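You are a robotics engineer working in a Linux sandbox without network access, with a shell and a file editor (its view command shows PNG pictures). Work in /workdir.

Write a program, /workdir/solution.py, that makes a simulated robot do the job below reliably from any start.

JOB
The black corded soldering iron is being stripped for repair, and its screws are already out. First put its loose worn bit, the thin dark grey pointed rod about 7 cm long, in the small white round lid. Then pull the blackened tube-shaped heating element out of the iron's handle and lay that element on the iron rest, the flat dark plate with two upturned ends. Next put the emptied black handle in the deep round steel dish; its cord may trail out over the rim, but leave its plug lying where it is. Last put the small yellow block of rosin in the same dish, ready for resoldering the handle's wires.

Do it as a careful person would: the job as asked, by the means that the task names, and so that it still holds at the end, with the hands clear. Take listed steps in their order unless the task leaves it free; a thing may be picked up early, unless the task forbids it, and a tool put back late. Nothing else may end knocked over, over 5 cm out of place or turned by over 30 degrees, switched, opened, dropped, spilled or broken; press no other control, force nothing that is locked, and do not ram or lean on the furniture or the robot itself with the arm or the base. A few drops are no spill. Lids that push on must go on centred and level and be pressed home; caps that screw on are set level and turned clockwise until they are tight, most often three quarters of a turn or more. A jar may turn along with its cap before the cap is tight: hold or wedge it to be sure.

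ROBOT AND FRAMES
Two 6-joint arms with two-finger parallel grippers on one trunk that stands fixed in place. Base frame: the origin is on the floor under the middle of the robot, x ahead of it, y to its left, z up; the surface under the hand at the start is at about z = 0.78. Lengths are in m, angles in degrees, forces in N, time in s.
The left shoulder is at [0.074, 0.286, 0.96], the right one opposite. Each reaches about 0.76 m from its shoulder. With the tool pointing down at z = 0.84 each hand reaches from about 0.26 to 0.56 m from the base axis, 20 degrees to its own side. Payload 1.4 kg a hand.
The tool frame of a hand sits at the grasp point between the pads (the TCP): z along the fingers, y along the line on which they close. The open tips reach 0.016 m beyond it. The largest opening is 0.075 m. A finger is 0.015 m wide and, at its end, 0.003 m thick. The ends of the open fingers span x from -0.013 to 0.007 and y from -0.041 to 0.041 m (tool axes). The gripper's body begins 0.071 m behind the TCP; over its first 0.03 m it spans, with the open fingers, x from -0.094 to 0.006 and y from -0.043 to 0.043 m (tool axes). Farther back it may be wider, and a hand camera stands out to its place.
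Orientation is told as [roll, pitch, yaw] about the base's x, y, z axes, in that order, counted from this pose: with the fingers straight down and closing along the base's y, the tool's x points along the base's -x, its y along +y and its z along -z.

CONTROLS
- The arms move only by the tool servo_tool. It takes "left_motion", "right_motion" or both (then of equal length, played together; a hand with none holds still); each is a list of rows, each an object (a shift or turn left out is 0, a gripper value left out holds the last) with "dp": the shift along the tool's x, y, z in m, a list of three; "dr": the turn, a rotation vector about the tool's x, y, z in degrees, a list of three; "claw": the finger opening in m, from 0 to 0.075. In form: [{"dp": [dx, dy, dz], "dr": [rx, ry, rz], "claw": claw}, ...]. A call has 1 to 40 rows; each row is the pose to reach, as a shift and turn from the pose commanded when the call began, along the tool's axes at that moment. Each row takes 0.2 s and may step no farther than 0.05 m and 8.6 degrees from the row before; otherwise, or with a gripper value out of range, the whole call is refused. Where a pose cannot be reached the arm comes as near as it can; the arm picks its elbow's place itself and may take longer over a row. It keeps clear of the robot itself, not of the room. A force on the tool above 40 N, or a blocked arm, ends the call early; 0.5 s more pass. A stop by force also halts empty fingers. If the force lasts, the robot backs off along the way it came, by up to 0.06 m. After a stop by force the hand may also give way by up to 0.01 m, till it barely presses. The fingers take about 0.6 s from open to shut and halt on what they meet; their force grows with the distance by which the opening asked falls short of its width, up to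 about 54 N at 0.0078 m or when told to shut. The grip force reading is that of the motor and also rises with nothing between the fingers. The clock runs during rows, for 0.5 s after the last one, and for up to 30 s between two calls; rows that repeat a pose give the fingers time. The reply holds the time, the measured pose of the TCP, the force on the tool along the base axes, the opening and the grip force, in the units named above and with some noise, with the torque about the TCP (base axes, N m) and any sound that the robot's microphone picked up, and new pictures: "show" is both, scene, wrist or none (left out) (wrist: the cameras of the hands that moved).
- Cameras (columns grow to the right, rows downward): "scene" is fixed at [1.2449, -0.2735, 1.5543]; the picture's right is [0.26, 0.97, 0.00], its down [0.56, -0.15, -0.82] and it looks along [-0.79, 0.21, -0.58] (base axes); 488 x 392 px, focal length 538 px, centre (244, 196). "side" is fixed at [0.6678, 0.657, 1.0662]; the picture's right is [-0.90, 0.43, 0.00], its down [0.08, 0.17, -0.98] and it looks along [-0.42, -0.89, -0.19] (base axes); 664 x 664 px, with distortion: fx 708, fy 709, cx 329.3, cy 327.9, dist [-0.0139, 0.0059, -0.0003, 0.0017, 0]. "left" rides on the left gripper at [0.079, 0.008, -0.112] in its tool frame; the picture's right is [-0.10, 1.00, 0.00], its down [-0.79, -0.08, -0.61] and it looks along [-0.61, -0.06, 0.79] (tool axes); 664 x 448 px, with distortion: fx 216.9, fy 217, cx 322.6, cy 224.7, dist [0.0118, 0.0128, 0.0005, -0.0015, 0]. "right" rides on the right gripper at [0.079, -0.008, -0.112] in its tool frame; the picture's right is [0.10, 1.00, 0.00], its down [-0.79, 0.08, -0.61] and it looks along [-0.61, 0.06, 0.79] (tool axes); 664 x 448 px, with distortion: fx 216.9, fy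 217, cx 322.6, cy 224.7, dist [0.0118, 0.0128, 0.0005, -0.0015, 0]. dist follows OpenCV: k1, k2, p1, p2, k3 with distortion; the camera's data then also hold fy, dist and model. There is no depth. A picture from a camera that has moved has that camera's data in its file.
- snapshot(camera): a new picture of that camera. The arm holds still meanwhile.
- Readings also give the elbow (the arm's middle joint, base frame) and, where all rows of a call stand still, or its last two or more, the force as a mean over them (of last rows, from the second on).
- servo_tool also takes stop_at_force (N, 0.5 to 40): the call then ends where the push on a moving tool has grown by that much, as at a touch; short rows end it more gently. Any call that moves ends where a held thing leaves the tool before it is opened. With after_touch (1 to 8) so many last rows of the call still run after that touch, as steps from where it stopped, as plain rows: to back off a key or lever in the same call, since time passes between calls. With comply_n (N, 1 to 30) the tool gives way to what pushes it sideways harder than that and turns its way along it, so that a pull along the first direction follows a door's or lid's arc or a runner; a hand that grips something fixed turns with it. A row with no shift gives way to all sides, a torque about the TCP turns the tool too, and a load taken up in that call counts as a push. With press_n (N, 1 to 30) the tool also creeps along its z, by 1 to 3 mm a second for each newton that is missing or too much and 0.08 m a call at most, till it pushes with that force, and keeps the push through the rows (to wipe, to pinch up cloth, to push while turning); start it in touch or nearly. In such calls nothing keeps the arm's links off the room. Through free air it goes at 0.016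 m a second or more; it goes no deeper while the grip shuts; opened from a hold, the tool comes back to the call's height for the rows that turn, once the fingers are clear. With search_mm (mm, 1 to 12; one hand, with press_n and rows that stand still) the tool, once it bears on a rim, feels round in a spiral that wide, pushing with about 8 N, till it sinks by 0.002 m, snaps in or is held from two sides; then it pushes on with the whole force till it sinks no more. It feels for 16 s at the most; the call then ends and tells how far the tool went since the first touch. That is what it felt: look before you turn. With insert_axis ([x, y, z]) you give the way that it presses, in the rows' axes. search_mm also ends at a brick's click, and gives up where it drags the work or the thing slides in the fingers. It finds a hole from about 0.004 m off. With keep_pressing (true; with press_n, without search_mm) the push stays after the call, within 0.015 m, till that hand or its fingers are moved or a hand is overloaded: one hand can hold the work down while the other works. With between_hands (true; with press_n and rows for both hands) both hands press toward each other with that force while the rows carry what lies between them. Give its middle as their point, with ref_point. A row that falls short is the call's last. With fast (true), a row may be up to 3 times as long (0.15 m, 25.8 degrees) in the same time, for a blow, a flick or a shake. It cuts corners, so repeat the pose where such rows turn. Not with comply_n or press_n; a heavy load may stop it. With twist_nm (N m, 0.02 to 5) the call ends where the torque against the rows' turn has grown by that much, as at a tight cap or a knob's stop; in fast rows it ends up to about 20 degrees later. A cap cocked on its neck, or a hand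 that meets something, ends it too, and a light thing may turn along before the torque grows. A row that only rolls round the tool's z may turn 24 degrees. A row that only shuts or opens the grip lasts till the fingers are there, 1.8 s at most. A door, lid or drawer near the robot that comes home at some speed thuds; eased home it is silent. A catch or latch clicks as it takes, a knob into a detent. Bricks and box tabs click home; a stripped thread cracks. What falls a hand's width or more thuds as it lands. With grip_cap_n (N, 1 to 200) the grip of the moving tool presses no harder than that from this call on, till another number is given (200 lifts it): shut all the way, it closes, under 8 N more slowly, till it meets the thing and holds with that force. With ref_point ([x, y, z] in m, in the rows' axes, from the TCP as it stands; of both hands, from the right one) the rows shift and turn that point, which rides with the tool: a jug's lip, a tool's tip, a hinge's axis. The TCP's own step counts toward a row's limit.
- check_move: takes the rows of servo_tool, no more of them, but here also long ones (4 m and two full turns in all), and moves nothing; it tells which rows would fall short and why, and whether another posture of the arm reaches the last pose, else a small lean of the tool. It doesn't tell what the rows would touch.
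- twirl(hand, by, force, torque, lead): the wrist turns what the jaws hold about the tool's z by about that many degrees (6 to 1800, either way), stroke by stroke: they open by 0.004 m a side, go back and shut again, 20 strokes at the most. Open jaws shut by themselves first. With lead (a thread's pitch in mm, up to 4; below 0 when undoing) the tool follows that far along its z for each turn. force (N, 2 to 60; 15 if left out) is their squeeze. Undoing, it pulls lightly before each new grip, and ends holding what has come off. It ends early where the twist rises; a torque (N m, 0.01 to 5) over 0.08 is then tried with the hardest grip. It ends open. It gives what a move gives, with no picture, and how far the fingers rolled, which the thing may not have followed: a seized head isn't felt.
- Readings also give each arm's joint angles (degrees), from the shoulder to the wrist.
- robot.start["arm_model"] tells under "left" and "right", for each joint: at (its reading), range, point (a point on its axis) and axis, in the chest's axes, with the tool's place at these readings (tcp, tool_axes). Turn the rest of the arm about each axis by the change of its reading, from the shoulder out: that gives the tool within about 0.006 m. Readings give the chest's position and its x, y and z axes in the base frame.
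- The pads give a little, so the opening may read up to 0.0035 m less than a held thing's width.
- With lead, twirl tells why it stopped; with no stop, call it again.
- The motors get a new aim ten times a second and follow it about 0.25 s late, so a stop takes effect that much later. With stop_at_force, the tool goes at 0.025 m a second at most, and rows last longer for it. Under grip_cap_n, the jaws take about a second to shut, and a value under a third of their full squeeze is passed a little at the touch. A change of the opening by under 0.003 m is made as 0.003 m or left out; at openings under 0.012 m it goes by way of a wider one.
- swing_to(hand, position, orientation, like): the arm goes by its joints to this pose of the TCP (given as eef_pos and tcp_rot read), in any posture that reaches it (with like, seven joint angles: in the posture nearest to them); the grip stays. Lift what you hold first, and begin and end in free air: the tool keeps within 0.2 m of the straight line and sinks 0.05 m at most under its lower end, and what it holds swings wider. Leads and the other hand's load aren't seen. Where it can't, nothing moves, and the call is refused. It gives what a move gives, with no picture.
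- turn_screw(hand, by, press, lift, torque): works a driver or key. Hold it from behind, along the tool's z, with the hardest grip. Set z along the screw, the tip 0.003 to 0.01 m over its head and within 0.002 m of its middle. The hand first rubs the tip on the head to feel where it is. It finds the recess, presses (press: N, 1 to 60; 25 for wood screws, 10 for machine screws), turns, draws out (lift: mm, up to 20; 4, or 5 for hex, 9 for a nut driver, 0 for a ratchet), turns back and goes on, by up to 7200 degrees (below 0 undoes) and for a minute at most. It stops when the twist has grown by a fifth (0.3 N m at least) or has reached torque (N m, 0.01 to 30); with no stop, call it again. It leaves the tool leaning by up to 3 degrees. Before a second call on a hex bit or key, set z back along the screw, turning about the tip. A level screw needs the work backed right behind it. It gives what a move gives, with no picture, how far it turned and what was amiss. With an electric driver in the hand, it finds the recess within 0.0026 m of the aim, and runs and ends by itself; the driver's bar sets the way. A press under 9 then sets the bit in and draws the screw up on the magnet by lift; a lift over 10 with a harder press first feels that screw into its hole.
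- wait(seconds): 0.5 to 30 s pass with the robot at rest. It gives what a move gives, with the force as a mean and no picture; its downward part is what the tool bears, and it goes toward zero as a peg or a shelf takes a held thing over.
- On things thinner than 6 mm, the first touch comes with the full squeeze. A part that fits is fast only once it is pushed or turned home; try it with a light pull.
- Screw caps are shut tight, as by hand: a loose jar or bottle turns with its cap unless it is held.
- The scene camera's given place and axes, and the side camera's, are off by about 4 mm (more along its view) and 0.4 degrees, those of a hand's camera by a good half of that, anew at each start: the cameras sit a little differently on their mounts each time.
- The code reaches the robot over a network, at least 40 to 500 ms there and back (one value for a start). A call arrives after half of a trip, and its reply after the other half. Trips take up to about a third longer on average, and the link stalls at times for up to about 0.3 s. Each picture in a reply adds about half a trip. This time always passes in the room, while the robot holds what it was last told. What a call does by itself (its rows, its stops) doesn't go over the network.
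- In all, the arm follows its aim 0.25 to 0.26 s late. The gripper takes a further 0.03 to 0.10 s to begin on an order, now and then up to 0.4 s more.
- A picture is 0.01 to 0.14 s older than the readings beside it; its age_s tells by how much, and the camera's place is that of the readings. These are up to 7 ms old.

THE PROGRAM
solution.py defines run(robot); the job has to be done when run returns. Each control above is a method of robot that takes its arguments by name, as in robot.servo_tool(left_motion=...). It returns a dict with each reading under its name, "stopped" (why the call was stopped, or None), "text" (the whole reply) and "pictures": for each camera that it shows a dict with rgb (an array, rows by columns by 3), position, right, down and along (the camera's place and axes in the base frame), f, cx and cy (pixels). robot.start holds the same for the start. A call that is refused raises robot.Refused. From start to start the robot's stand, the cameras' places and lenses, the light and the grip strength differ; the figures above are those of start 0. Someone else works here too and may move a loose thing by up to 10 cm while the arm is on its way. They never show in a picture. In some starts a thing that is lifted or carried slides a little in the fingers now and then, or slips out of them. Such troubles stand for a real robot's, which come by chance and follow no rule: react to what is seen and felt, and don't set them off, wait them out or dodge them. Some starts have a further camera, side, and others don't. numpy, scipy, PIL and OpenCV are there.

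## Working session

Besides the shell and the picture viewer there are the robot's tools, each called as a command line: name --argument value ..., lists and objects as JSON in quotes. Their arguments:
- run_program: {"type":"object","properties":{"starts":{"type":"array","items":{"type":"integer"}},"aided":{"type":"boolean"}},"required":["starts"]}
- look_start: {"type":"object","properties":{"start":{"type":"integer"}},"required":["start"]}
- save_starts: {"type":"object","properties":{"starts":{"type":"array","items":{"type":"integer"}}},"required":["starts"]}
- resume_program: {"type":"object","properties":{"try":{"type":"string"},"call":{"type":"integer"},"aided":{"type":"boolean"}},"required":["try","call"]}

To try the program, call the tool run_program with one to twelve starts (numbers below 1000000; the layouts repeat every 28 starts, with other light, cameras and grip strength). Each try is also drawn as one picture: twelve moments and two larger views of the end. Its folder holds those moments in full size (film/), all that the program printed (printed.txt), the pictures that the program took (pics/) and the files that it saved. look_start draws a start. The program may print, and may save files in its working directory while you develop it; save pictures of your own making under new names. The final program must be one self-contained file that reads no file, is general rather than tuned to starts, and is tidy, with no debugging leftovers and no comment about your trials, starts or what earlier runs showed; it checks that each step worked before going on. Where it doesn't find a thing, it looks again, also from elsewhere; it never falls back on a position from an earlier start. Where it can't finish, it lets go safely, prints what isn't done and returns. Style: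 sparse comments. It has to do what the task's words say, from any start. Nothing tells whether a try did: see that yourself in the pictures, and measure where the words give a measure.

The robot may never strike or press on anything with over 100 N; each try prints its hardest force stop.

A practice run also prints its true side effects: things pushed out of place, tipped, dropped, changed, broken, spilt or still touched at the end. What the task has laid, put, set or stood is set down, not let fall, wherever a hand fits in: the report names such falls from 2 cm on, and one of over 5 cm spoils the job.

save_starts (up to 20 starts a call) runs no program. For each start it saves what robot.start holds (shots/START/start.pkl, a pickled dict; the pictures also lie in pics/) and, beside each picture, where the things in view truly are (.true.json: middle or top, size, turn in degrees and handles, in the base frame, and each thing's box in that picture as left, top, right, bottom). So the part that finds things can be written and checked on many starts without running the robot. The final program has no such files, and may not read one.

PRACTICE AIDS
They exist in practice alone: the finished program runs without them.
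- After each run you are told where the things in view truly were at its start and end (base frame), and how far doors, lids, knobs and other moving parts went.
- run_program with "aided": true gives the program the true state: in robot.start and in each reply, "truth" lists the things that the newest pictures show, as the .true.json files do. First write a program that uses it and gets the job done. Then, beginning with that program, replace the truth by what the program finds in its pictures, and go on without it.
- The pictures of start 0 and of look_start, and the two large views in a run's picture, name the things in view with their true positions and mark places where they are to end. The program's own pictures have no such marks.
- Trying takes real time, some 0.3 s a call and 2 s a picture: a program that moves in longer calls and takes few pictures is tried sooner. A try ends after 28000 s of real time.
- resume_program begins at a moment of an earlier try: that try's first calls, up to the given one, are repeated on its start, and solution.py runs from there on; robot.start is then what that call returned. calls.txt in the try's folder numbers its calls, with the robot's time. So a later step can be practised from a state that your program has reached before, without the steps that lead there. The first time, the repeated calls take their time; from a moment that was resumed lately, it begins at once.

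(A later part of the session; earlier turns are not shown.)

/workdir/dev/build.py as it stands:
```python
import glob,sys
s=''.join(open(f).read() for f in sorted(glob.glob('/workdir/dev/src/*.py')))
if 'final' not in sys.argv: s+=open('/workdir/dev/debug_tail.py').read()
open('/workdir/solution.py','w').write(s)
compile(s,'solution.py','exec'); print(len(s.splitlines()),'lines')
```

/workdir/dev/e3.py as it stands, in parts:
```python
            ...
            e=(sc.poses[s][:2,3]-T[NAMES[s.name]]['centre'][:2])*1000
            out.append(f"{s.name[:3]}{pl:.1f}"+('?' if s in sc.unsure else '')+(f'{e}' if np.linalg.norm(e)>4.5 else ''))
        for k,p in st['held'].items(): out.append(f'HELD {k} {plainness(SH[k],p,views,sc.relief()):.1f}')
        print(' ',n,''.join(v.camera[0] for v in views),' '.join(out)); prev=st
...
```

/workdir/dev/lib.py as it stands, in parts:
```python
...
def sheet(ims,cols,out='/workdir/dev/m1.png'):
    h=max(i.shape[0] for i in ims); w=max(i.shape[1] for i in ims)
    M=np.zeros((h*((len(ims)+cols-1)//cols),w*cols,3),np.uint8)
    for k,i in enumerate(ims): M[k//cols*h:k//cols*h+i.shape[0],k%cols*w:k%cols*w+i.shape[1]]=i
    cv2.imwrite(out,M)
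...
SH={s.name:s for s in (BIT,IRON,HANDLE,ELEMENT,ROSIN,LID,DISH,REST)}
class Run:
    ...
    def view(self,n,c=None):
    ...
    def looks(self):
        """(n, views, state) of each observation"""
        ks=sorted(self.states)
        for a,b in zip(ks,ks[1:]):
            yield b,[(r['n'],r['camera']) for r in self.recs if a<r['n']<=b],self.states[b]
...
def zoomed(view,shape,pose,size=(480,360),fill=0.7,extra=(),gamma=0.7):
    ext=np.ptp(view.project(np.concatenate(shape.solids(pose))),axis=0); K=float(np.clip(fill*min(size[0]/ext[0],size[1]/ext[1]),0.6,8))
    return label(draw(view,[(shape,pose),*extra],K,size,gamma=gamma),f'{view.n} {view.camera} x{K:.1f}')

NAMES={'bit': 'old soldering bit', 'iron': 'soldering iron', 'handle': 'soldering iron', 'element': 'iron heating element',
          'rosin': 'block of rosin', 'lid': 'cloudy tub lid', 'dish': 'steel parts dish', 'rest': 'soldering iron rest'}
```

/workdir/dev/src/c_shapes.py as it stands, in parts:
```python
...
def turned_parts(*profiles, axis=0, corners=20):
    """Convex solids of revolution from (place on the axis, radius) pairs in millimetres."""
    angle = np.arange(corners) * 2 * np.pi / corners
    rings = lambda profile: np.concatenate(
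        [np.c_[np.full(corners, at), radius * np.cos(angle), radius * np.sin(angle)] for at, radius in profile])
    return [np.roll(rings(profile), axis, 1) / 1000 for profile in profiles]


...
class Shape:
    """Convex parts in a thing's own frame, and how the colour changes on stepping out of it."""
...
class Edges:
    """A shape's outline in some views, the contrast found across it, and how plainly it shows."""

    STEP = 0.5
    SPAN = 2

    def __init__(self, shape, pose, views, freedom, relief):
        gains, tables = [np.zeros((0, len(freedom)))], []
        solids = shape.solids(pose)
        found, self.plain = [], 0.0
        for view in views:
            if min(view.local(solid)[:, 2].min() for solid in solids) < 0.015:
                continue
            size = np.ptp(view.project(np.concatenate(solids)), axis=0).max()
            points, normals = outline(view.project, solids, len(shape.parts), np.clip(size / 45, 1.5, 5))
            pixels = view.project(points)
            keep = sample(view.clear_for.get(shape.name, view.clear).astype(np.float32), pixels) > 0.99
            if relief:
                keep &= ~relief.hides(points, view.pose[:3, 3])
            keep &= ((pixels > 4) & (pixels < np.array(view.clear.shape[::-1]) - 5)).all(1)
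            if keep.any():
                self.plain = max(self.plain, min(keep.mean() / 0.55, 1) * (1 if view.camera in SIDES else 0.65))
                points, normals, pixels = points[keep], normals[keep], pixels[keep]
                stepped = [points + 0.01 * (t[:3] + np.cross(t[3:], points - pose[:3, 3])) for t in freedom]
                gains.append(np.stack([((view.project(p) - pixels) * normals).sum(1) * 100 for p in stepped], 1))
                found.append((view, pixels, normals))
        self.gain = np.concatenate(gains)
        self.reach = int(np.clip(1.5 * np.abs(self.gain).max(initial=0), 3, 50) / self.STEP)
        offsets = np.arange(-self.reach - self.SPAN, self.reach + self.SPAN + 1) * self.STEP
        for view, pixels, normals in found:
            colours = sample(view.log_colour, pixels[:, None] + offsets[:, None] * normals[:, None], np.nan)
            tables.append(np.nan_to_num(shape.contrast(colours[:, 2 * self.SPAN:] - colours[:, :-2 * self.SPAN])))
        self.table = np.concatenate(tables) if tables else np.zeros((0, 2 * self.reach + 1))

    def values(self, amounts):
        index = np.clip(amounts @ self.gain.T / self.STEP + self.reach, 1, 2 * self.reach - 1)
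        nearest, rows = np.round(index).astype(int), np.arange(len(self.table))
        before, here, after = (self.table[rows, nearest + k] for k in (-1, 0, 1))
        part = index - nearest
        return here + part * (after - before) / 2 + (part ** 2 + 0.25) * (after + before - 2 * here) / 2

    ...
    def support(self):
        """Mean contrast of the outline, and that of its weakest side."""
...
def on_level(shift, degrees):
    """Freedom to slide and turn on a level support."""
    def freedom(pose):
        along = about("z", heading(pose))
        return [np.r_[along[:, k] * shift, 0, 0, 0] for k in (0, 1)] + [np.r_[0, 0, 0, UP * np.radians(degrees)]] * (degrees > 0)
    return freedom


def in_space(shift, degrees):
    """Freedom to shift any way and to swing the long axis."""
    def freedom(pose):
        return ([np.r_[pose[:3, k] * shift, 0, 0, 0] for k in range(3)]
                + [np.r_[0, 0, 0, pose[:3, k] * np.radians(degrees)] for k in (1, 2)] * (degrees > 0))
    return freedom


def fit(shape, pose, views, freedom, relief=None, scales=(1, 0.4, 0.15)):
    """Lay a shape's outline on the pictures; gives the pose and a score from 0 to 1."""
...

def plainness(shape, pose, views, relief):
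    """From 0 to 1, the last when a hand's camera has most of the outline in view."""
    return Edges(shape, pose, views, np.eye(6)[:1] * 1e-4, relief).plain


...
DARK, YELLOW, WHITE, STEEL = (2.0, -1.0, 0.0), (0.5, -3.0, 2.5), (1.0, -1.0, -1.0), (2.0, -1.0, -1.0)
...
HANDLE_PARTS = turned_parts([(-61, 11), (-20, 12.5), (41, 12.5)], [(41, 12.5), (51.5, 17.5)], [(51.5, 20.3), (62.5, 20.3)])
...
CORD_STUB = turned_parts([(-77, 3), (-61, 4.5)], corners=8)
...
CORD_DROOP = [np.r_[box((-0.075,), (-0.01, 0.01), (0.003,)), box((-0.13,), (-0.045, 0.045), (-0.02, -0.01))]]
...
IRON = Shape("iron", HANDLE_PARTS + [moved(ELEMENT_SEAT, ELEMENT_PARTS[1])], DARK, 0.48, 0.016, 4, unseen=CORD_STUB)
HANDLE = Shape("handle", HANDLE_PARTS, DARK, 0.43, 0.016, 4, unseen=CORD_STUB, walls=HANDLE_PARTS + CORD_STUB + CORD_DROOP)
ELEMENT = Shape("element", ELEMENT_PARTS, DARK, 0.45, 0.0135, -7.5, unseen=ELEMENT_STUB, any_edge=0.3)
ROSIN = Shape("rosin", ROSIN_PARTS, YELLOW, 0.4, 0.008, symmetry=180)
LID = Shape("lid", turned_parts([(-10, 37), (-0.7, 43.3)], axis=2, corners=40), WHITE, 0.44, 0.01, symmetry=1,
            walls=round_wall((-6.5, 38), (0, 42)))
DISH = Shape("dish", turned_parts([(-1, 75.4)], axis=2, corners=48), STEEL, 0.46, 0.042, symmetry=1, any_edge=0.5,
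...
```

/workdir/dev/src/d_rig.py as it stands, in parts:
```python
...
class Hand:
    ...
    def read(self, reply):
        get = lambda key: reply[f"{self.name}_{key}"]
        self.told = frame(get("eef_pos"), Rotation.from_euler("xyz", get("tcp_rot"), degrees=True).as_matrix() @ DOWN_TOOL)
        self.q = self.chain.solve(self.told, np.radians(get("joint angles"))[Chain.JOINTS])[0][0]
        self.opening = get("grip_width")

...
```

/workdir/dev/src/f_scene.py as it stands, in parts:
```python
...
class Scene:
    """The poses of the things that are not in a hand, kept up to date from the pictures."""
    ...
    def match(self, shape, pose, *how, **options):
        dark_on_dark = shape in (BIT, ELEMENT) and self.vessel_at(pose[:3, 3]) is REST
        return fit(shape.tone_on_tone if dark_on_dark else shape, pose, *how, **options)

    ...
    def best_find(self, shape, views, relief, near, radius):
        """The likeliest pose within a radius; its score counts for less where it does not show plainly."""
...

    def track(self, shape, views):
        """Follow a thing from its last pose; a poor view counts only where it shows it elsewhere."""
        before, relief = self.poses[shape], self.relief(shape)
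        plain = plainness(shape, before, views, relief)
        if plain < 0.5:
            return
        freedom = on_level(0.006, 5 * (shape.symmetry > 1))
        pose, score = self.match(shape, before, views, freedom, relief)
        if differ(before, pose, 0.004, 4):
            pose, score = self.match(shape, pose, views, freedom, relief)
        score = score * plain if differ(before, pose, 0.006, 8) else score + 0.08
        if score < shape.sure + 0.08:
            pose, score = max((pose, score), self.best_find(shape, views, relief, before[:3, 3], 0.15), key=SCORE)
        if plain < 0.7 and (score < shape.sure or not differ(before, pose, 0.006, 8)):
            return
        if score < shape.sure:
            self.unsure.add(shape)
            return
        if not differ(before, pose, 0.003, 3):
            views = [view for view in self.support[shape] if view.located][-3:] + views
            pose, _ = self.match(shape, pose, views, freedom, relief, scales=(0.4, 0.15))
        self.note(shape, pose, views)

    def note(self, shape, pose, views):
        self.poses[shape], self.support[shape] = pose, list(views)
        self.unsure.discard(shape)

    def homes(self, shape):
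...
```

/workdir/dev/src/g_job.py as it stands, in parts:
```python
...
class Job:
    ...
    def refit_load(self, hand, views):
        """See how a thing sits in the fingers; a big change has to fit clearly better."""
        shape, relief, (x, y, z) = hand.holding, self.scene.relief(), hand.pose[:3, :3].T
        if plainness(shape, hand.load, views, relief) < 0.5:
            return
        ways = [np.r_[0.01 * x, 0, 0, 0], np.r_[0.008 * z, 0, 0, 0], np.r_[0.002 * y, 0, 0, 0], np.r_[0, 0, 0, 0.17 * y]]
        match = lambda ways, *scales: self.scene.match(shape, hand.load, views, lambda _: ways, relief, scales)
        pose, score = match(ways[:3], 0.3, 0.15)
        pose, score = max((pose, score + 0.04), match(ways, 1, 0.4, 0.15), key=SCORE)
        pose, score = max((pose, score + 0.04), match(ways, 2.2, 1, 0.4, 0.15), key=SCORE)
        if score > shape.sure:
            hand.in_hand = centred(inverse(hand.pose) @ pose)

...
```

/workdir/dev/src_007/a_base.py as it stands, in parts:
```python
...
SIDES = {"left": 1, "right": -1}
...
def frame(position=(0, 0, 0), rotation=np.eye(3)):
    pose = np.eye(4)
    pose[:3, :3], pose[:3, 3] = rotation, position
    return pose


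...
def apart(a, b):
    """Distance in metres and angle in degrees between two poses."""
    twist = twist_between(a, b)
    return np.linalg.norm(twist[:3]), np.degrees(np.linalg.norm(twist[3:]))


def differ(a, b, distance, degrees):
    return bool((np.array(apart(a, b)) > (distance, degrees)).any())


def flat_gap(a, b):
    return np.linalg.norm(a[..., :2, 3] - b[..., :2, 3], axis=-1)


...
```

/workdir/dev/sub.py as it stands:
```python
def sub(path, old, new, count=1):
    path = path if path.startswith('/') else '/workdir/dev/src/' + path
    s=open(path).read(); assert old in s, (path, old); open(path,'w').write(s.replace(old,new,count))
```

View /workdir/dev/m1.png

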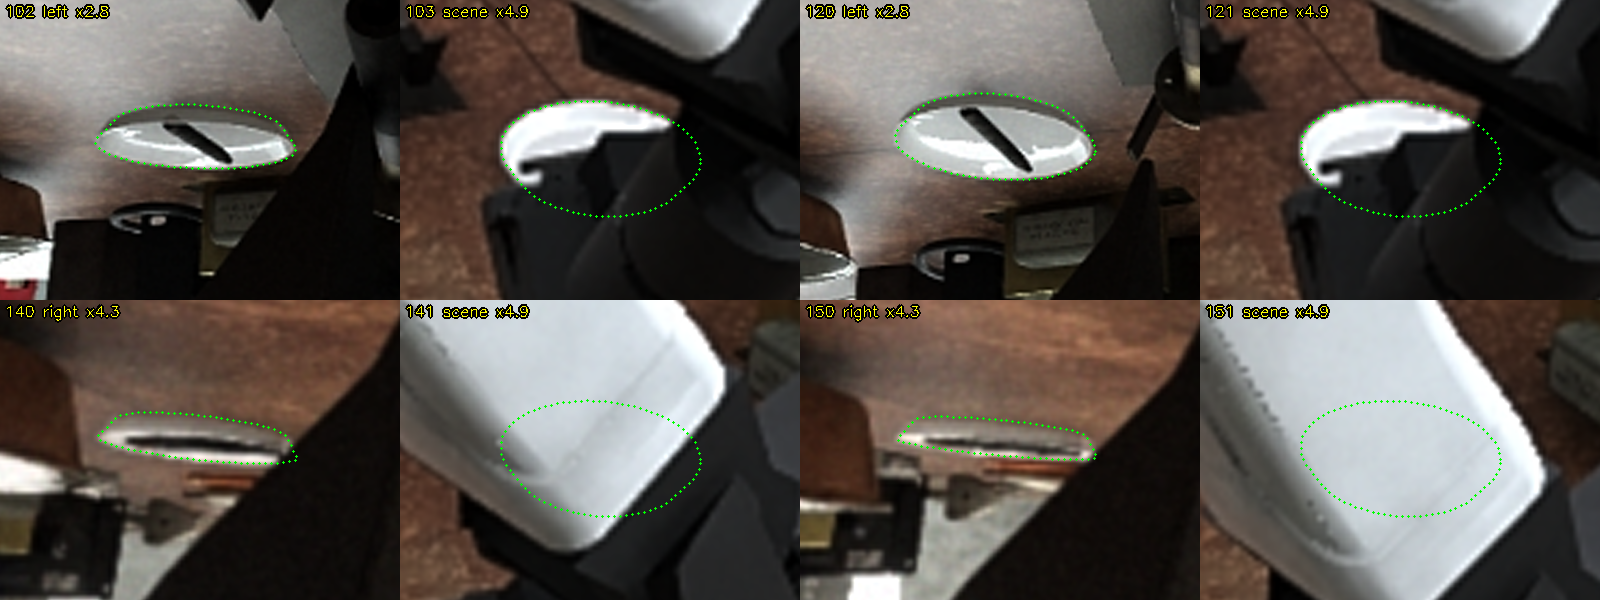

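```bash
cd /workdir && python3 - <<'E'
exec(open('dev/sub.py').read())
sub('c_shapes.py','''    """A shape's outline in some views, the contrast found across it, and how plainly it shows."""
''','''    """A shape's outline in some views, the share of it that each shows, and the contrast across it."""
''')
sub('c_shapes.py','found, self.plain = [], 0.0','found, self.shown = [], {}')
sub('c_shapes.py','''                self.plain = max(self.plain, min(keep.mean() / 0.55, 1) * (1 if view.camera in SIDES else 0.65))
''','''                self.shown[view] = keep.mean()
''')
sub('c_shapes.py','''def plainness(shape, pose, views, relief):
    """From 0 to 1, the last when a hand's camera has most of the outline in view."""
    return Edges(shape, pose, views, np.eye(6)[:1] * 1e-4, relief).plain
''','''def shown(shape, pose, views, relief):
    return Edges(shape, pose, views, np.eye(6)[:1] * 1e-4, relief).shown


def plainness(shape, pose, views, relief):
    """From 0 to 1, the last when a hand's camera has most of the outline in view, near and from above."""
    def worth(view, share):
        sight = view.pose[:3, 3] - pose[:3, 3]
        detail = view.focal[0] * sight[2] / (sight @ sight) / 1000
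        return min(share / 0.55, 1) * min(detail / 0.3, 1) * (1 if view.camera in SIDES else 0.65)
    return max(itertools.starmap(worth, shown(shape, pose, views, relief).items()), default=0.0)
''')
sub('g_job.py','''        if plainness(shape, hand.load, views, relief) < 0.5:''','''        if max(shown(shape, hand.load, views, relief).values(), default=0) < 0.25:''')
s=open('dev/src/f_scene.py').read()
a=s.index('    def track('); b=s.index('    def note(')
s=s[:a]+'''    def track(self, shape, views):
        """Follow a thing from its last pose; a poor view counts only where it shows it elsewhere."""
        before, relief = self.poses[shape], self.relief(shape)
        plain = plainness(shape, before, views, relief)
        if plain < 0.5:
            return
        freedom = on_level(0.006, 5 * (shape.symmetry > 1))
        pose, score = self.match(shape, before, views, freedom, relief)
        if differ(before, pose, 0.004, 4):
            pose, score = self.match(shape, pose, views, freedom, relief)
        stayed = not differ(before, pose, 0.006, 8)
        score *= 1 if stayed else plain
        if score < shape.sure:
            found, worth = self.best_find(shape, views, relief, before[:3, 3], 0.15)
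            if worth > max(shape.sure, score + 0.08):
                self.note(shape, found, views)
            elif plain > 0.7 and stayed and score > shape.sure - 0.08:
                self.unsure.discard(shape)
            elif plain > 0.7:
                self.unsure.add(shape)
        elif plain > 0.7 or not stayed:
            if not differ(before, pose, 0.003, 3):
                views = [view for view in self.support[shape] if view.located][-3:] + views
                pose, _ = self.match(shape, pose, views, freedom, relief, scales=(0.4, 0.15))
            self.note(shape, pose, views)

'''+s[b:]
open('dev/src/f_scene.py','w').write(s)
sub('/workdir/dev/e3.py',"plainness(SH[k],p,views,sc.relief()):.1f","max(shown(SH[k],p,views,sc.relief()).values(),default=0):.2f")
sub('/workdir/dev/e3.py',"{pl:.1f}","{pl*10:.0f}")
E
export OMP_NUM_THREADS=1 OPENBLAS_NUM_THREADS=1
python3 dev/e3.py noside 007_start3 007_start5 007_start4 007_start6 006_start0 006_start1 006_start2 > dev/e3a.txt 2>&1 &
python3 dev/e3.py side 007_start3 007_start5 007_start4 007_start6 006_start0 006_start1 006_start2 > dev/e3b.txt 2>&1; wait; grep -E '^0|\?|\[|Err' dev/e3a.txt | head -90; echo; grep -E '^0|\?|\[|Err' dev/e3b.txt | head -50
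```

```text
007_start3 ['dish', 'lid', 'rest', 'iron', 'rosin', 'bit'] 6
  122 ls dis5 lid9[ 7.4 -2.1] res10 ros6 bit9 ele10 HELD handle 0.15
  161 rs dis5 lid3 res2 ros10 bit3 ele2 han10?[-0.2  9.5]
007_start5 ['lid', 'rest', 'iron', 'rosin', 'bit'] 6
  127 ls lid9? res10 ros0 bit9 ele10 HELD handle 0.57
  149 rs lid10 res6 ros2 bit10 ele6 han10?[-4.2  2. ]
  154 ls lid6 res6 ros10 bit6 ele6 han6?[-4.2  2. ]
  158 ls lid6 res6 ros10 bit6 ele6 han6?[-4.2  2. ]
  163 ls lid6 res6 ros10 bit6 ele6 han6?[-4.2  2. ]
  169 ls lid6 res6 bit6 ele6 han6?[-4.2  2. ] HELD rosin 0.52
  173 ls lid6 res6 bit6 ele6 han10?[-4.2  2. ] HELD rosin 0.54
  177 ls lid6 res6 bit6 ele6 han9?[-4.2  2. ] HELD rosin 0.52
  181 ls lid6 res6 bit6 ele6 han7?[-4.2  2. ] HELD rosin 0.55
  190 ls lid6 res6 bit6 ele6 han10?[-4.2  2. ] ros10[ 10.7 -14.1]
  194 lrs lid6 res10 bit6 ele6 han6?[-4.2  2. ] ros6[ 10.7 -14.1]
007_start4 ['dish', 'lid', 'rest', 'iron', 'rosin', 'bit'] 6
  11 ls dis6 lid6 res10 iro10 ros10 bit10?[-66.5 -40. ]
  217 ls dis6 lid6 res9 ros0 bit6 ele10[-4.9  1.6] HELD handle 0.41
  222 rs dis10 lid10 res6 ros6 bit10 ele6[-4.9  1.6] HELD handle 0.53
  227 rs dis10 lid10 res6 ros3 bit10 ele6[-4.9  1.6] HELD handle 0.50
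  234 rs dis10 lid10 res6 ros0 bit10 ele6[-4.9  1.6] HELD handle 0.43
  242 rs dis10 lid10 res6 ros6 bit10 ele6[-4.9  1.6] han10
  247 rs dis6 lid6 res6 ros10 bit6 ele6[-4.9  1.6] han6
  252 rs dis6 lid6 res6 ros10 bit6 ele6[-4.9  1.6] han6
  259 rs dis6 lid6 res6 ros10 bit6 ele6[-4.9  1.6] han6
  267 rs dis6 lid6 res6 bit6 ele6[-4.9  1.6] han6 HELD rosin 0.52
  272 rs dis10 lid6 res6 bit6 ele6[-4.9  1.6] han10 HELD rosin 0.53
  277 rs dis10 lid6 res6 bit7 ele6[-4.9  1.6] han10 HELD rosin 0.29
  284 rs dis10 lid6 res6 bit6 ele6[-4.9  1.6] han10? HELD rosin 0.27
  293 rs dis10 lid10 res6 bit10 ele6[-4.9  1.6] han10 ros10
007_start6 ['lid', 'rest', 'iron', 'rosin', 'bit'] 5
  153 rs lid10 res6 ros0 bit10 ele6 han10?
  158 ls lid6 res6 ros10 bit6 ele6 han6?
  163 ls lid6 res6 ros10 bit6 ele6 han6[-12.3  -2.4]
  168 ls lid6 res6 ros10 bit6 ele6 han6[-12.3  -2.4]
  175 ls lid6 res6 bit6 ele6 han6[-12.3  -2.4] HELD rosin 0.54
  179 ls lid6 res6 bit6 ele6 han10?[-12.3  -2.4] HELD rosin 0.53
  184 ls lid6 res6 bit6 ele6 han10?[-12.3  -2.4] HELD rosin 0.52
  191 ls lid6 res6 bit6 ele6 han7[-12.3  -2.4] HELD rosin 0.55
  197 ls lid6 res6 bit6 ele6 han10?[-12.3  -2.4] HELD rosin 0.53
  201 ls lid6 res6 bit6 ele6 han8?[-12.3  -2.4] HELD rosin 0.52
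  206 ls lid6 res6 bit6 ele6 han10[-12.3  -2.4] HELD rosin 0.53
  211 ls lid6 res6 bit6 ele6 han10?[-12.3  -2.4] HELD rosin 0.52
  218 ls lid6 res6 bit6 ele6 han8?[-12.3  -2.4] HELD rosin 0.56
  226 ls lid6 res6 bit6 ele6 han10?[-12.3  -2.4] ros10[  3.6 -12.1]
  230 lrs lid6 res10 bit6 ele10 han7?[-12.3  -2.4] ros6[  3.6 -12.1]
006_start0 ['dish', 'lid', 'rest', 'iron', 'rosin', 'bit'] 6
006_start1 ['dish', 'lid', 'rest', 'iron', 'rosin', 'bit'] 5
  114 ls dis6 lid8? res10 ros6 bit8 HELD element 0.41 HELD handle 0.60
  123 lls dis6 lid6? res10 ros6 bit6 HELD element 0.38 HELD handle 0.60
  128 ls dis6 lid9? res10 ros6 bit10 ele10 HELD handle 0.61
006_start2 ['dish', 'lid', 'rest', 'iron', 'rosin', 'bit'] 6
  77 rs dis6 lid6 res6 ros10[-2.5 -4.1] bit6 HELD iron 0.70
  117 ls dis6 lid7? res10 ros6 bit7 HELD element 0.49 HELD handle 0.54
  129 lls dis6 lid6? res10 ros6 bit6 HELD element 0.49 HELD handle 0.56
  134 ls dis6 lid9? res10 ros6 bit9 ele10 HELD handle 0.55

007_start3 ['dish', 'lid', 'rest', 'iron', 'rosin', 'bit'] 7
  161 rss dis6 lid6 res6 ros10 bit6 ele6 han10?[-0.2  9.5]
007_start5 ['lid', 'rest', 'iron', 'rosin', 'bit'] 6
  149 rss lid10 res6 ros5 bit10 ele6 han10?[-4.2  2. ]
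  154 lss lid6 res6 ros10 bit6 ele6 han6?[-4.2  2. ]
  158 lss lid6 res6 ros10 bit6 ele6 han6?[-4.2  2. ]
  163 lss lid6 res6 ros10 bit6 ele6 han6?[-4.2  2. ]
  169 lss lid6 res6 bit6 ele6 han6?[-4.2  2. ] HELD rosin 0.52
  173 lss lid6 res6 bit6 ele6 han10?[-4.2  2. ] HELD rosin 0.54
  177 lss lid6 res6 bit6 ele6 han9?[-4.2  2. ] HELD rosin 0.52
  181 lss lid6 res6 bit6 ele6 han7?[-4.2  2. ] HELD rosin 0.55
  190 lss lid6 res6 bit6 ele6 han10?[-4.2  2. ] ros10[ 10.5 -14.2]
  194 lrss lid6 res10 bit6 ele6 han6?[-4.2  2. ] ros6[ 10.5 -14.2]
007_start4 ['dish', 'lid', 'rest', 'iron', 'rosin', 'bit'] 6
  11 lss dis6 lid6 res10 iro10 ros10 bit10?[-66.5 -40. ]
  217 lss dis6 lid6 res9 ros0 bit6 ele10[-4.7  1.8] HELD handle 0.51
  222 rss dis10 lid10 res6 ros6 bit10 ele6[-4.7  1.8] HELD handle 0.73
  227 rss dis10 lid10 res6 ros3 bit10 ele6[-4.7  1.8] HELD handle 0.74
  234 rss dis10 lid10 res6 ros3 bit10 ele6[-4.7  1.8] HELD handle 0.75
  242 rss dis10 lid10 res6 ros6 bit10 ele6[-4.7  1.8] han10
  247 rss dis6 lid6 res6 ros10 bit6 ele6[-4.7  1.8] han6
  252 rss dis6 lid6 res6 ros10 bit6 ele6[-4.7  1.8] han6
  259 rss dis6 lid6 res6 ros10 bit6 ele6[-4.7  1.8] han6
  267 rss dis6 lid6 res6 bit6 ele6[-4.7  1.8] han6 HELD rosin 0.52
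  272 rss dis10 lid6 res6 bit6 ele6[-4.7  1.8] han10 HELD rosin 0.53
  277 rss dis10 lid6 res6 bit7 ele6[-4.7  1.8] han10 HELD rosin 0.29
  284 rss dis10 lid6 res6 bit6 ele6[-4.7  1.8] han10 HELD rosin 0.27
  293 rss dis10 lid10 res6 bit10 ele6[-4.7  1.8] han10 ros10
007_start6 ['lid', 'rest', 'iron', 'rosin', 'bit'] 6
  153 rss lid10 res6 ros6 bit10 ele6 han10?
  158 lss lid6 res6 ros10 bit6 ele6 han6?
  163 lss lid6 res6 ros10 bit6 ele6 han6?
  168 lss lid6 res6 ros10 bit6 ele6 han6?
  175 lss lid6 res6 bit6 ele6 han6? HELD rosin 0.54
  179 lss lid6 res6 bit6 ele6 han10? HELD rosin 0.53
  184 lss lid6 res6 bit6 ele6 han9? HELD rosin 0.52
  191 lss lid6 res6 bit6 ele6 han6? HELD rosin 0.55
  197 lss lid6 res6 bit6 ele6 han10? HELD rosin 0.53
  201 lss lid6 res6 bit6 ele6 han8? HELD rosin 0.52
  206 lss lid6 res6 bit6 ele6 han10? HELD rosin 0.53
  211 lss lid6 res6 bit6 ele6 han9? HELD rosin 0.52
  218 lss lid6 res6 bit6 ele6 han6? HELD rosin 0.56
  226 lss lid6 res6 bit6 ele6 han10? ros10?
  230 lrss lid6 res10 bit6 ele10 han6? ros6?
006_start0 ['dish', 'lid', 'rest', 'iron', 'rosin', 'bit'] 6
006_start1 ['dish', 'lid', 'rest', 'iron', 'rosin', 'bit'] 6
  128 lss dis6 lid9? res10 ros6 bit10 ele10 HELD handle 0.61
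  161 rss dis10 lid10 res4 ros6 bit10 ele5 han10[-7.3 -3.1]
  166 lss dis6 lid6 res6 ros10 bit6 ele6 han6[-7.3 -3.1]
  170 lss dis6 lid6 res6 ros10 bit6 ele6 han6[-7.3 -3.1]
```

```bash
cd /workdir && cat > dev/e5.py <<'E'
exec(open('/workdir/dev/lib.py').read())
V={'base':LID,'rim':Shape("lid", turned_parts([(-0.7, 43.3)], axis=2, corners=40), WHITE, 0.44),
 'rim+any':Shape("lid", turned_parts([(-0.7, 43.3)], axis=2, corners=40), WHITE, 0.44,any_edge=0.3),
 'half':Shape("lid", turned_parts([(-4,41),(-0.7, 43.3)], axis=2, corners=40), WHITE, 0.44),
 'any':Shape("lid", LID.parts, WHITE, 0.44,any_edge=0.7)}
out=[]
for tag in ['006_start0','006_start1','006_start2','007_start3','007_start4','007_start5','007_start6']:
    R=Run(tag)
    for n,recs,st in R.looks():
        sc=Scene(); sc.poses={SH[k]:p for k,p in st['poses'].items()}
        p=frame([*st['truth'][NAMES['lid']]['centre'][:2],0.79]); rel=sc.relief(LID)
        for r in recs:
            if r[1] in('scene','side') and n%5: continue
            v=R.view(*r)
            if plainness(LID,p,[v],rel)<0.55: continue
            s=v.pose[:3,3]-p[:3,3]; el=np.degrees(np.arcsin(s[2]/np.linalg.norm(s)))
            F=[fit(sh,p,[v],on_level(0.006,0),rel) for sh in V.values()]
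            out.append([{'scene':-1,'side':-2}.get(v.camera,el)]+[f[1] for f in F]+[apart(f[0],p)[0]*1000 for f in F])
out=np.array(out); print(list(V))
for lo,hi in ((-2.5,-1.5),(-1.5,0),(0,22),(22,32),(32,45),(45,90)):
    a=out[(out[:,0]>lo)&(out[:,0]<=hi),1:]; print(lo,hi,len(a))
    if len(a): print(np.percentile(a,[0,10,50,90,100],axis=0).round(2))
E
python3 dev/e5.py
```

```text
['base', 'rim', 'rim+any', 'half', 'any']
-2.5 -1.5 27
[[0.4  0.76 0.79 0.76 0.47 1.34 0.72 0.72 0.17 1.25]
 [0.67 0.77 0.8  0.76 0.74 1.44 0.72 0.72 0.19 1.46]
 [0.78 0.79 0.83 0.79 0.84 1.46 1.64 1.66 0.88 1.48]
 [0.8  0.8  0.83 0.8  0.86 3.86 3.43 3.43 2.42 3.87]
 [0.83 0.81 0.84 0.8  0.88 4.05 3.53 3.53 3.66 4.05]]
-1.5 0 30
[[0.6  0.6  0.65 0.6  0.69 0.85 0.64 0.64 0.55 0.87]
 [0.72 0.72 0.76 0.72 0.8  1.08 1.06 1.04 0.85 1.11]
 [0.78 0.79 0.82 0.79 0.84 2.11 2.65 2.65 2.6  1.96]
 [0.8  0.8  0.83 0.8  0.86 2.81 3.52 3.51 2.97 2.81]
 [0.83 0.83 0.86 0.83 0.88 2.99 4.47 4.4  3.71 2.98]]
0 22 32
[[ 0.3   0.61  0.65  0.56  0.36  0.69  1.05  1.09  0.21  0.68]
 [ 0.53  0.63  0.67  0.63  0.61  0.93  1.44  1.48  0.66  0.93]
 [ 0.76  0.72  0.77  0.72  0.82  2.41  3.07  3.1   3.59  2.36]
 [ 0.78  0.75  0.79  0.75  0.84  9.54  4.22  4.22  4.85  9.58]
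 [ 0.8   0.78  0.81  0.78  0.85 10.01  5.13  4.94  7.99 10.08]]
22 32 27
[[0.45 0.62 0.66 0.63 0.56 0.64 0.39 0.43 1.3  0.64]
 [0.62 0.64 0.69 0.65 0.71 1.23 1.24 1.24 1.5  1.26]
 [0.79 0.76 0.8  0.76 0.84 2.4  2.65 2.63 1.97 2.39]
 [0.81 0.78 0.82 0.78 0.86 5.08 4.17 4.16 3.31 5.04]
 [0.83 0.83 0.85 0.83 0.88 8.62 4.41 4.33 4.48 8.57]]
32 45 32
[[0.47 0.47 0.51 0.47 0.55 0.34 0.4  0.41 0.36 0.33]
 [0.53 0.53 0.57 0.53 0.62 0.43 0.63 0.65 0.53 0.42]
 [0.59 0.59 0.63 0.59 0.68 1.57 1.54 1.59 1.53 1.65]
 [0.84 0.8  0.83 0.8  0.89 3.03 3.02 3.02 3.02 3.02]
 [0.84 0.83 0.85 0.83 0.89 3.42 3.42 3.42 3.42 3.41]]
45 90 15
[[0.54 0.54 0.58 0.54 0.63 0.57 0.57 0.58 0.57 0.59]
 [0.6  0.6  0.64 0.6  0.69 0.68 0.68 0.68 0.68 0.69]
 [0.67 0.67 0.71 0.67 0.75 2.21 2.21 2.22 2.21 2.22]
 [0.86 0.86 0.88 0.86 0.9  2.61 2.61 2.62 2.61 2.62]
 [0.86 0.86 0.88 0.86 0.9  3.04 3.04 3.05 3.04 3.05]]
```

```bash
cd /workdir && python3 - <<'E'
exec(open('dev/sub.py').read())
sub('c_shapes.py','''LID = Shape("lid", turned_parts([(-10, 37), (-0.7, 43.3)], axis=2, corners=40), WHITE, 0.44, 0.01, symmetry=1,
''','''LID = Shape("lid", turned_parts([(-0.7, 43.3)], axis=2, corners=40), WHITE, 0.46, 0.01, symmetry=1, any_edge=0.3,
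''')
sub('c_shapes.py','''    return max(itertools.starmap(worth, shown(shape, pose, views, relief).items()), default=0.0)
''','''    return 1 - np.prod([1 - worth(*seen) ** 2 for seen in shown(shape, pose, views, relief).items()])
''')
sub('c_shapes.py','''(1 if view.camera in SIDES else 0.65)''','''(1 if view.camera in SIDES else 0.8)''')
E
export OMP_NUM_THREADS=1 OPENBLAS_NUM_THREADS=1
python3 dev/e3.py noside 007_start3 007_start5 007_start4 007_start6 006_start0 006_start1 006_start2 > dev/e3a.txt 2>&1 &
python3 dev/e3.py side 007_start3 007_start5 007_start4 007_start6 006_start0 006_start1 006_start2 > dev/e3b.txt 2>&1; wait; grep -E '^0|\?|\[|Err' dev/e3a.txt | head -90; echo; grep -E '^0|\?|\[|Err' dev/e3b.txt | head -50
```

```text
007_start3 ['dish', 'lid', 'rest', 'iron', 'rosin', 'bit'] 6
  161 rs dis5 lid1 res0 ros10 bit1 ele0 han10?[-0.2  9.5]
007_start5 ['dish', 'lid', 'rest', 'iron', 'rosin', 'bit'] 6
  177 ls dis10 lid6 res6 bit6 ele6 han8[2.8 3.6] HELD rosin 0.52
  181 ls dis9 lid6 res6 bit6 ele6 han7[2.8 3.6] HELD rosin 0.25
007_start4 ['dish', 'lid', 'rest', 'iron', 'rosin', 'bit'] 6
  11 ls dis6 lid6 res10 iro10 ros10 bit10?[-66.5 -40. ]
  217 ls dis6 lid8 res10 ros0 bit8 ele10[-4.9  1.6] HELD handle 0.41
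  222 rs dis10 lid10 res7 ros5 bit10 ele6[-4.9  1.6] HELD handle 0.53
  227 rs dis10 lid10 res7 ros1 bit10 ele6[-4.9  1.6] HELD handle 0.50
  234 rs dis10 lid10 res7 ros0 bit10 ele6[-4.9  1.6] HELD handle 0.43
  242 rs dis10 lid10 res8 ros6 bit10 ele7[-4.3  1.4] han10
  247 rs dis7 lid7 res6 ros10 bit7 ele6[-4.3  1.4] han7
  252 rs dis6 lid7 res6 ros10 bit6 ele6[-4.3  1.4] han7
  259 rs dis6 lid6 res6 ros10 bit6 ele6[-4.3  1.4] han6
  267 rs dis7 lid7 res6 bit7 ele6[-4.3  1.4] han7 HELD rosin 0.52
  272 rs dis10 lid7 res7 bit7 ele6[-4.3  1.4] han10 HELD rosin 0.53
  277 rs dis10 lid7 res7 bit8 ele6[-4.3  1.4] han10 HELD rosin 0.29
  284 rs dis10 lid7 res7 bit7 ele6[-4.3  1.4] han10? HELD rosin 0.27
  293 rs dis10 lid10 res7 bit10 ele6[-4.3  1.4] han10 ros10
007_start6 ['dish', 'lid', 'rest', 'iron', 'rosin', 'bit'] 5
  218 ls dis10 lid6 res6 bit6 ele6 han7? HELD rosin 0.22
006_start0 ['dish', 'lid', 'rest', 'iron', 'rosin', 'bit'] 6
  115 lls dis6 lid7[-4.7  1.7] res10 ros5 bit7 HELD element 0.29 HELD handle 0.57
  188 lls dis10 lid6 res5 bit6 ele5 han8? HELD rosin 0.20
006_start1 ['dish', 'lid', 'rest', 'iron', 'rosin', 'bit'] 6
006_start2 ['dish', 'lid', 'rest', 'iron', 'rosin', 'bit'] 6
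  77 rs dis6 lid7 res6 ros10[-2.5 -4.1] bit7 HELD iron 0.70

007_start3 ['dish', 'lid', 'rest', 'iron', 'rosin', 'bit'] 7
  161 rss dis8 lid7 res6 ros10 bit7 ele7 han10?[-0.2  9.5]
  202 lss dis6 lid6 res8 ros10 bit6 ele7? han10
  207 lss dis6 lid6 res8 ros10 bit6 ele7? han10
  212 lss dis6 lid6 res8 ros9 bit6 ele7? han10
  218 lss dis6 lid6 res8 ros10 bit6 ele7? han10
  222 lss dis6 lid6 res7 ros10 bit6 ele7? han10
  227 lss dis6 lid6 res7 ros10 bit6 ele7? han8
  231 lss dis6 lid6 res8 ros9 bit6 ele8? han10
  236 lss dis6 lid6 res8 ros9 bit6 ele7? han10
  240 lss dis6 lid6 res8 ros9 bit6 ele7? han10
  252 lss dis6 lid6 res8 ros10 bit6 ele7? han10
  256 lss dis6 lid6 res8 ros9 bit6 ele7? han10
  262 lss dis6 lid6 res7 ros9 bit6 ele7? han10
  273 lss dis6 lid6 res8 ros10 bit6 ele8? han10
  277 lss dis6 lid6 res8 ros10 bit6 ele7? han10
  281 lss dis6 lid6 res8 ros9 bit6 ele7? han10
  292 lss dis6 lid6 res8 ros10 bit6 ele8? han10
  296 lss dis6 lid6 res8 ros9 bit6 ele7? han10
  302 lss dis6 lid6 res8 ros9 bit6 ele7? han10
007_start5 ['dish', 'lid', 'rest', 'iron', 'rosin', 'bit'] 6
  190 lss dis10 lid9 res9 bit9 ele9 han10[-0.3  4.5] ros10
007_start4 ['dish', 'lid', 'rest', 'iron', 'rosin', 'bit'] 6
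  11 lss dis9 lid9 res10 iro10 ros10 bit10?[-66.5 -40. ]
  217 lss dis9 lid9 res10 ros0 bit9 ele10[-4.7  1.7] HELD handle 0.51
  259 rss dis9 lid9 res9 ros10 bit9 ele9 han9?
007_start6 ['dish', 'lid', 'rest', 'iron', 'rosin', 'bit'] 6
  191 lss dis10 lid6 res7 bit6 ele7 han9? HELD rosin 0.23
006_start0 ['dish', 'lid', 'rest', 'iron', 'rosin', 'bit'] 7
006_start1 ['dish', 'lid', 'rest', 'iron', 'rosin', 'bit'] 6
  161 rss dis10 lid10 res2 ros9 bit10 ele3 han10[-7.3 -3.1]
  166 lss dis8 lid6 res5 ros10 bit6 ele5 han8[-7.2 -3. ]
  170 lss dis8 lid6 res5 ros10 bit6 ele5 han8[-7.2 -3. ]
  174 lss dis8 lid6 res5 ros10 bit7 ele5 han8[-8.2 -3.3]
  180 lss dis8 lid6 res5 bit6 ele5 han8[-7.2 -2.9] HELD rosin 0.54
  184 lss dis10 lid7 res2 bit6 ele3 han10[-7.2 -3.4] HELD rosin 0.53
  188 lss dis10 lid6 res3 bit6 ele3 han10[-7.2 -3.4] HELD rosin 0.52
  192 lss dis10 lid5 res3 bit5 ele3 han9[-7.2 -3.4] HELD rosin 0.52
  196 lss dis10 lid6 res3 bit6 ele3 han10[-6.7 -3.3] HELD rosin 0.53
  205 llss dis9 lid4 res3 bit4 ele3 han8[-6.7 -3.3] HELD rosin 0.25
  211 lss dis10 lid7 res3 bit6 ele3 han10[-6.5 -3.2] ros10
006_start2 ['dish', 'lid', 'rest', 'iron', 'rosin', 'bit'] 6
  39 lss dis10 lid10 res9 iro9 ros8[-3.  -3.4] HELD bit 0.62
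  77 rss dis9 lid9 res9 ros10[-2.5 -4.3] bit9 HELD iron 0.76
```

```bash
cd /workdir && cat > dev/e6.py <<'E'
exec(open('/workdir/dev/lib.py').read())
import copy
def variant(cue,any_edge,parts=None):
    s=copy.copy(HANDLE); s.cue=np.array(cue,np.float32); s.any_edge=any_edge; return s
V={'base':HANDLE,'any.3':variant(DARK,.3),'grey':variant((-.33,-.33,-.33*-1*-1),0),'bright':variant((.5,.5,.5),0),'bright+':variant((.6,.6,.6),.3)}
V.pop('grey')
out={True:[],False:[]}; ims=[]
for tag in ['006_start0','006_start1','006_start2','007_start4','007_start5','007_start6']:
    R=Run(tag); final=R.states[max(R.states)]['poses']['handle']
    for n,recs,st in R.looks():
        if 'handle' in st['held'] and flat_gap(st['held']['handle'],final)<0.1: continue
        sc=Scene(); sc.poses={SH[k]:p for k,p in st['poses'].items()}; rel=sc.relief(HANDLE)
        on='handle' in st['poses']; p=st['poses']['handle'] if on else final
        views=[R.view(*r) for r in recs if r[1]!='side']
        for v in views: v.clear_for={}
        if plainness(HANDLE,p,views,rel)<0.75: continue
        F=[fit(sh,p,views,on_level(0.006,5),rel) for sh in V.values()]
        out[on].append([f[1] for f in F]+[fit(HANDLE,p,views,in_space(0.006,5),rel)[1]])
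        if on and F[0][1]<0.47: print(tag,n,np.round(out[on][-1],2)); ims.append(zoomed(views[0],HANDLE,F[0][0],size=(480,330)))
print(list(V))
for k,a in out.items(): print(k,len(a)); print(np.percentile(a,[0,10,50,90,100],axis=0).round(2))
sheet(ims[:12],4)
E
python3 dev/e6.py
```

```text
006_start0 194 [0.45 0.49 0.51 0.55 0.45]
006_start2 169 [0.12 0.16 0.06 0.15 0.17]
006_start2 193 [0.27 0.32 0.31 0.35 0.26]
006_start2 211 [0.29 0.33 0.29 0.32 0.33]
007_start4 272 [0.43 0.48 0.43 0.51 0.49]
007_start4 277 [0.42 0.47 0.43 0.54 0.46]
007_start4 284 [0.33 0.38 0.28 0.32 0.33]
007_start6 184 [0.4  0.43 0.6  0.65 0.62]
007_start6 230 [0.36 0.48 0.2  0.22 0.67]
['base', 'any.3', 'bright', 'bright+']
True 33
[[0.12 0.16 0.06 0.15 0.17]
 [0.33 0.39 0.29 0.32 0.35]
 [0.55 0.59 0.56 0.6  0.6 ]
 [0.61 0.66 0.63 0.68 0.67]
 [0.66 0.7  0.69 0.75 0.73]]
False 45
[[-0.05  0.07 -0.13 -0.11  0.03]
 [ 0.06  0.1   0.06  0.08  0.08]
 [ 0.11  0.15  0.15  0.17  0.12]
 [ 0.18  0.22  0.22  0.25  0.19]
 [ 0.2   0.25  0.25  0.3   0.26]]
```

View /workdir/dev/m1.png

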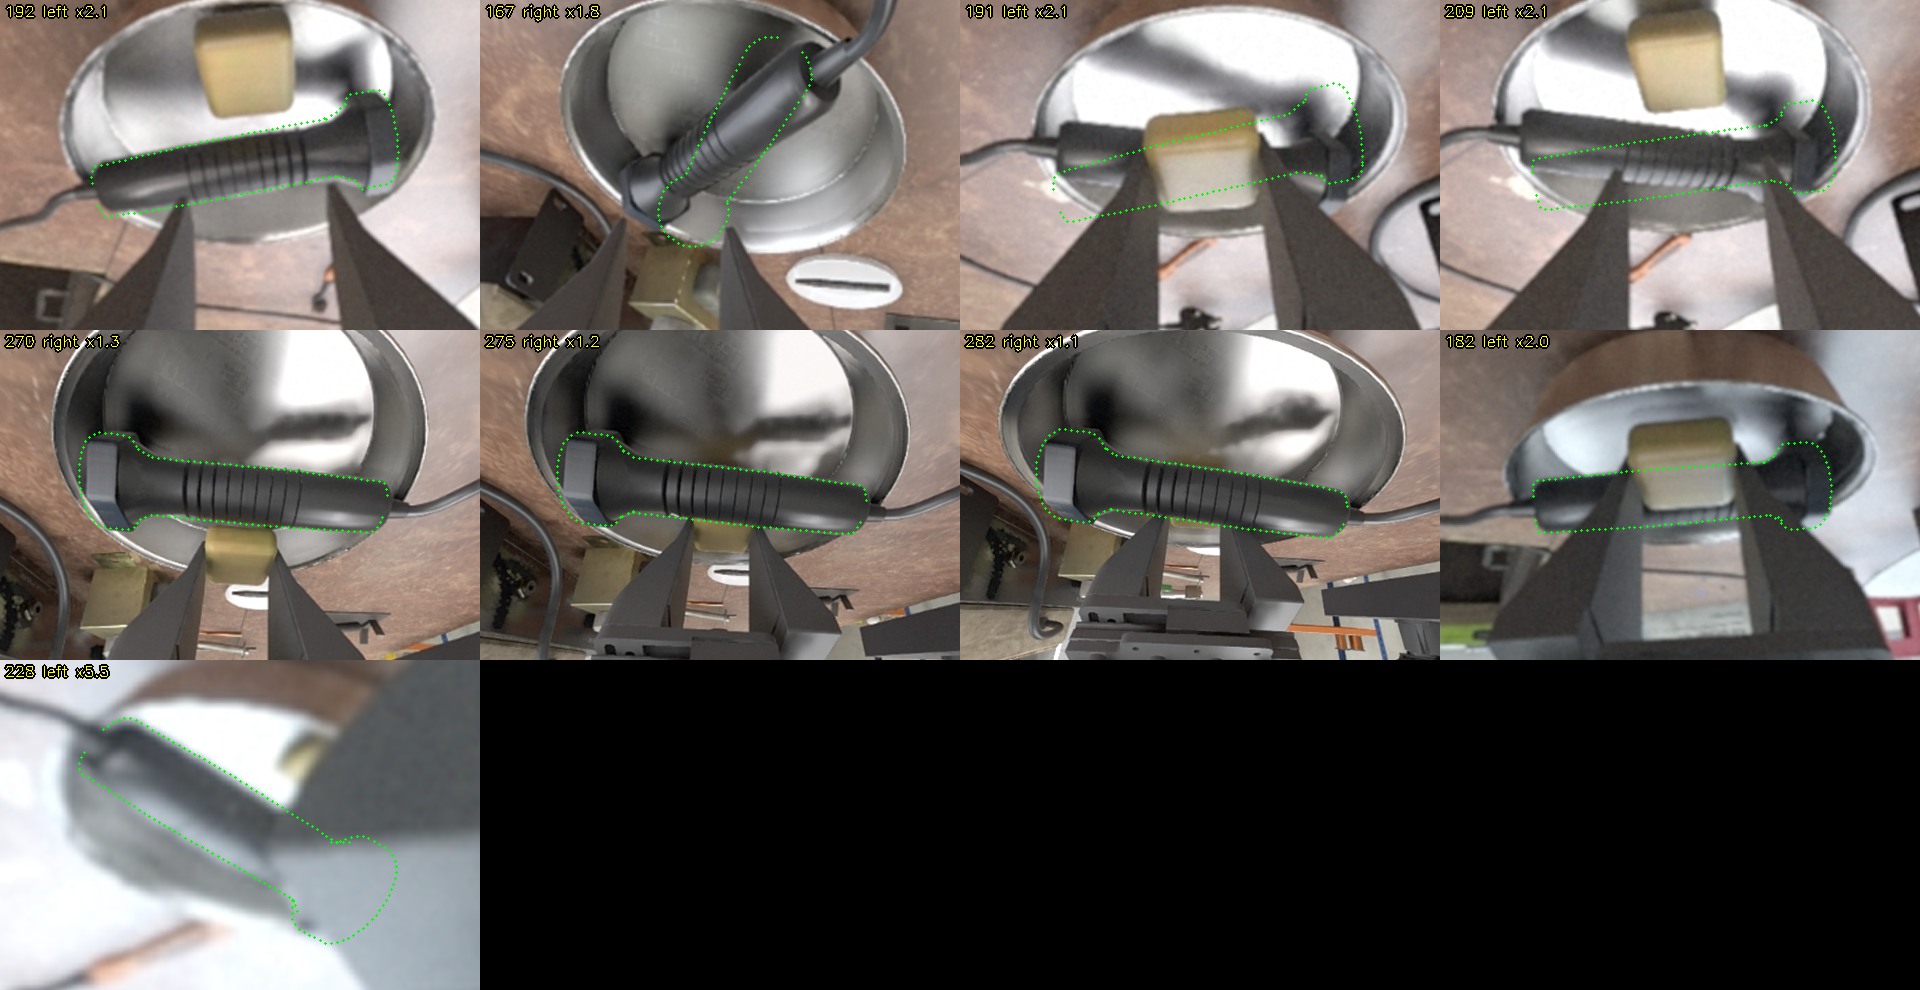

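```bash
cd /workdir && python3 - <<'E'
exec(open('dev/sub.py').read())
sub('c_shapes.py','''0.43, 0.016, 4, unseen=CORD_STUB, walls=HANDLE_PARTS + CORD_STUB + CORD_DROOP)''','''0.43, 0.016, 4, unseen=CORD_STUB, any_edge=0.3,
               walls=HANDLE_PARTS + CORD_STUB + CORD_DROOP)''')
E
cat dev/t2.py; python3 dev/build.py
```

```text
exec(open('/workdir/dev/lib.py').read())
class Fake: pass
for s in range(4):
    r=Fake(); r.start=start(s)
    job=Job(r); rig=job.rig; V=[rig.view_of(c,p) for c,p in r.start['pictures'].items()]
    rig.map_bench(V); sc=job.scene; sc.take_in(V)
    def show(t): return f'{t[:3,3]} yaw {np.degrees(np.arctan2(-t[0,1],t[1,1])):.0f} lean {np.degrees(np.arcsin(-t[2,0])):.0f} roll {np.degrees(np.arcsin(t[2,1])):.0f}'
    def plan(shape):
        t0=time.time()
        targets,relief=sc.homes(shape),sc.relief(shape)
        then=lambda h,i,w: job.best_target(h,i,w,targets,relief)[1]
        c,h,g,w=job.choose_grasp(shape,job.hands,then)
        tg,c2=job.best_target(h,inverse(g),w,targets,relief)
        print(s,shape.name,h.name,round(c,2),round(c2,2),show(sc.poses[shape]@g),'->',show(tg@g),round(time.time()-t0,1))
        sc.poses[shape]=tg
    plan(BIT)
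    t0=time.time()
    c,h,g,w=job.choose_grasp(IRON,[job.right],lambda *g: job.plan_pull(*g)[0])
    c2,tool,g2=job.plan_pull(h,inverse(g),w)
    print('  iron',round(c,2),round(c2,2),show(sc.poses[IRON]@g),'->',show(tool),'| helper',show(tool@inverse(g)@g2),round(time.time()-t0,1))
    sc.poses.pop(IRON)
    tg,c2=job.best_target(job.left,inverse(g2)@ELEMENT_SEAT,0.013,sc.homes(ELEMENT),sc.relief()); print('  element',round(c2,2),show(tg@inverse(ELEMENT_SEAT)@g2))
    tg,c2=job.best_target(job.right,inverse(g),0.024,sc.free_spots(HANDLE,tool@inverse(g)),sc.relief()); print('  aside',round(c2,2),show(tg@g))
    tg,c2=job.best_target(job.right,inverse(g),0.024,sc.homes(HANDLE),sc.relief()); print('  handle',round(c2,2),show(tg@g),job.right.joints_for(tg@g)[1])
    sc.poses[HANDLE]=tg
    ROSIN0=sc.poses[ROSIN]; plan(ROSIN); print([sc.at_home(x) for x in (BIT,HANDLE,ROSIN)])
    rel=sc.relief(ROSIN); P,C=sc.homes(ROSIN); G,W,D=GRIPS[ROSIN].choices()
    for h in job.hands:
        rows=[]
        for g,w in zip(G,W):
            T=off_floor(P@g,0.794,w); rc=reach_cost(h,T); pc=posture_cost(h,T,w+.008,rel); k=(pc+C).argmin()
            rows.append((round((pc+C)[k],2),round(rc[k],2),round(C[k],2),w,show(T[k]),round(reach_cost(h,(ROSIN0@g)[None])[0],1)))
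        for r_ in sorted(rows)[:16:4]: print('     ',h.name,*r_)
1703 lines
```

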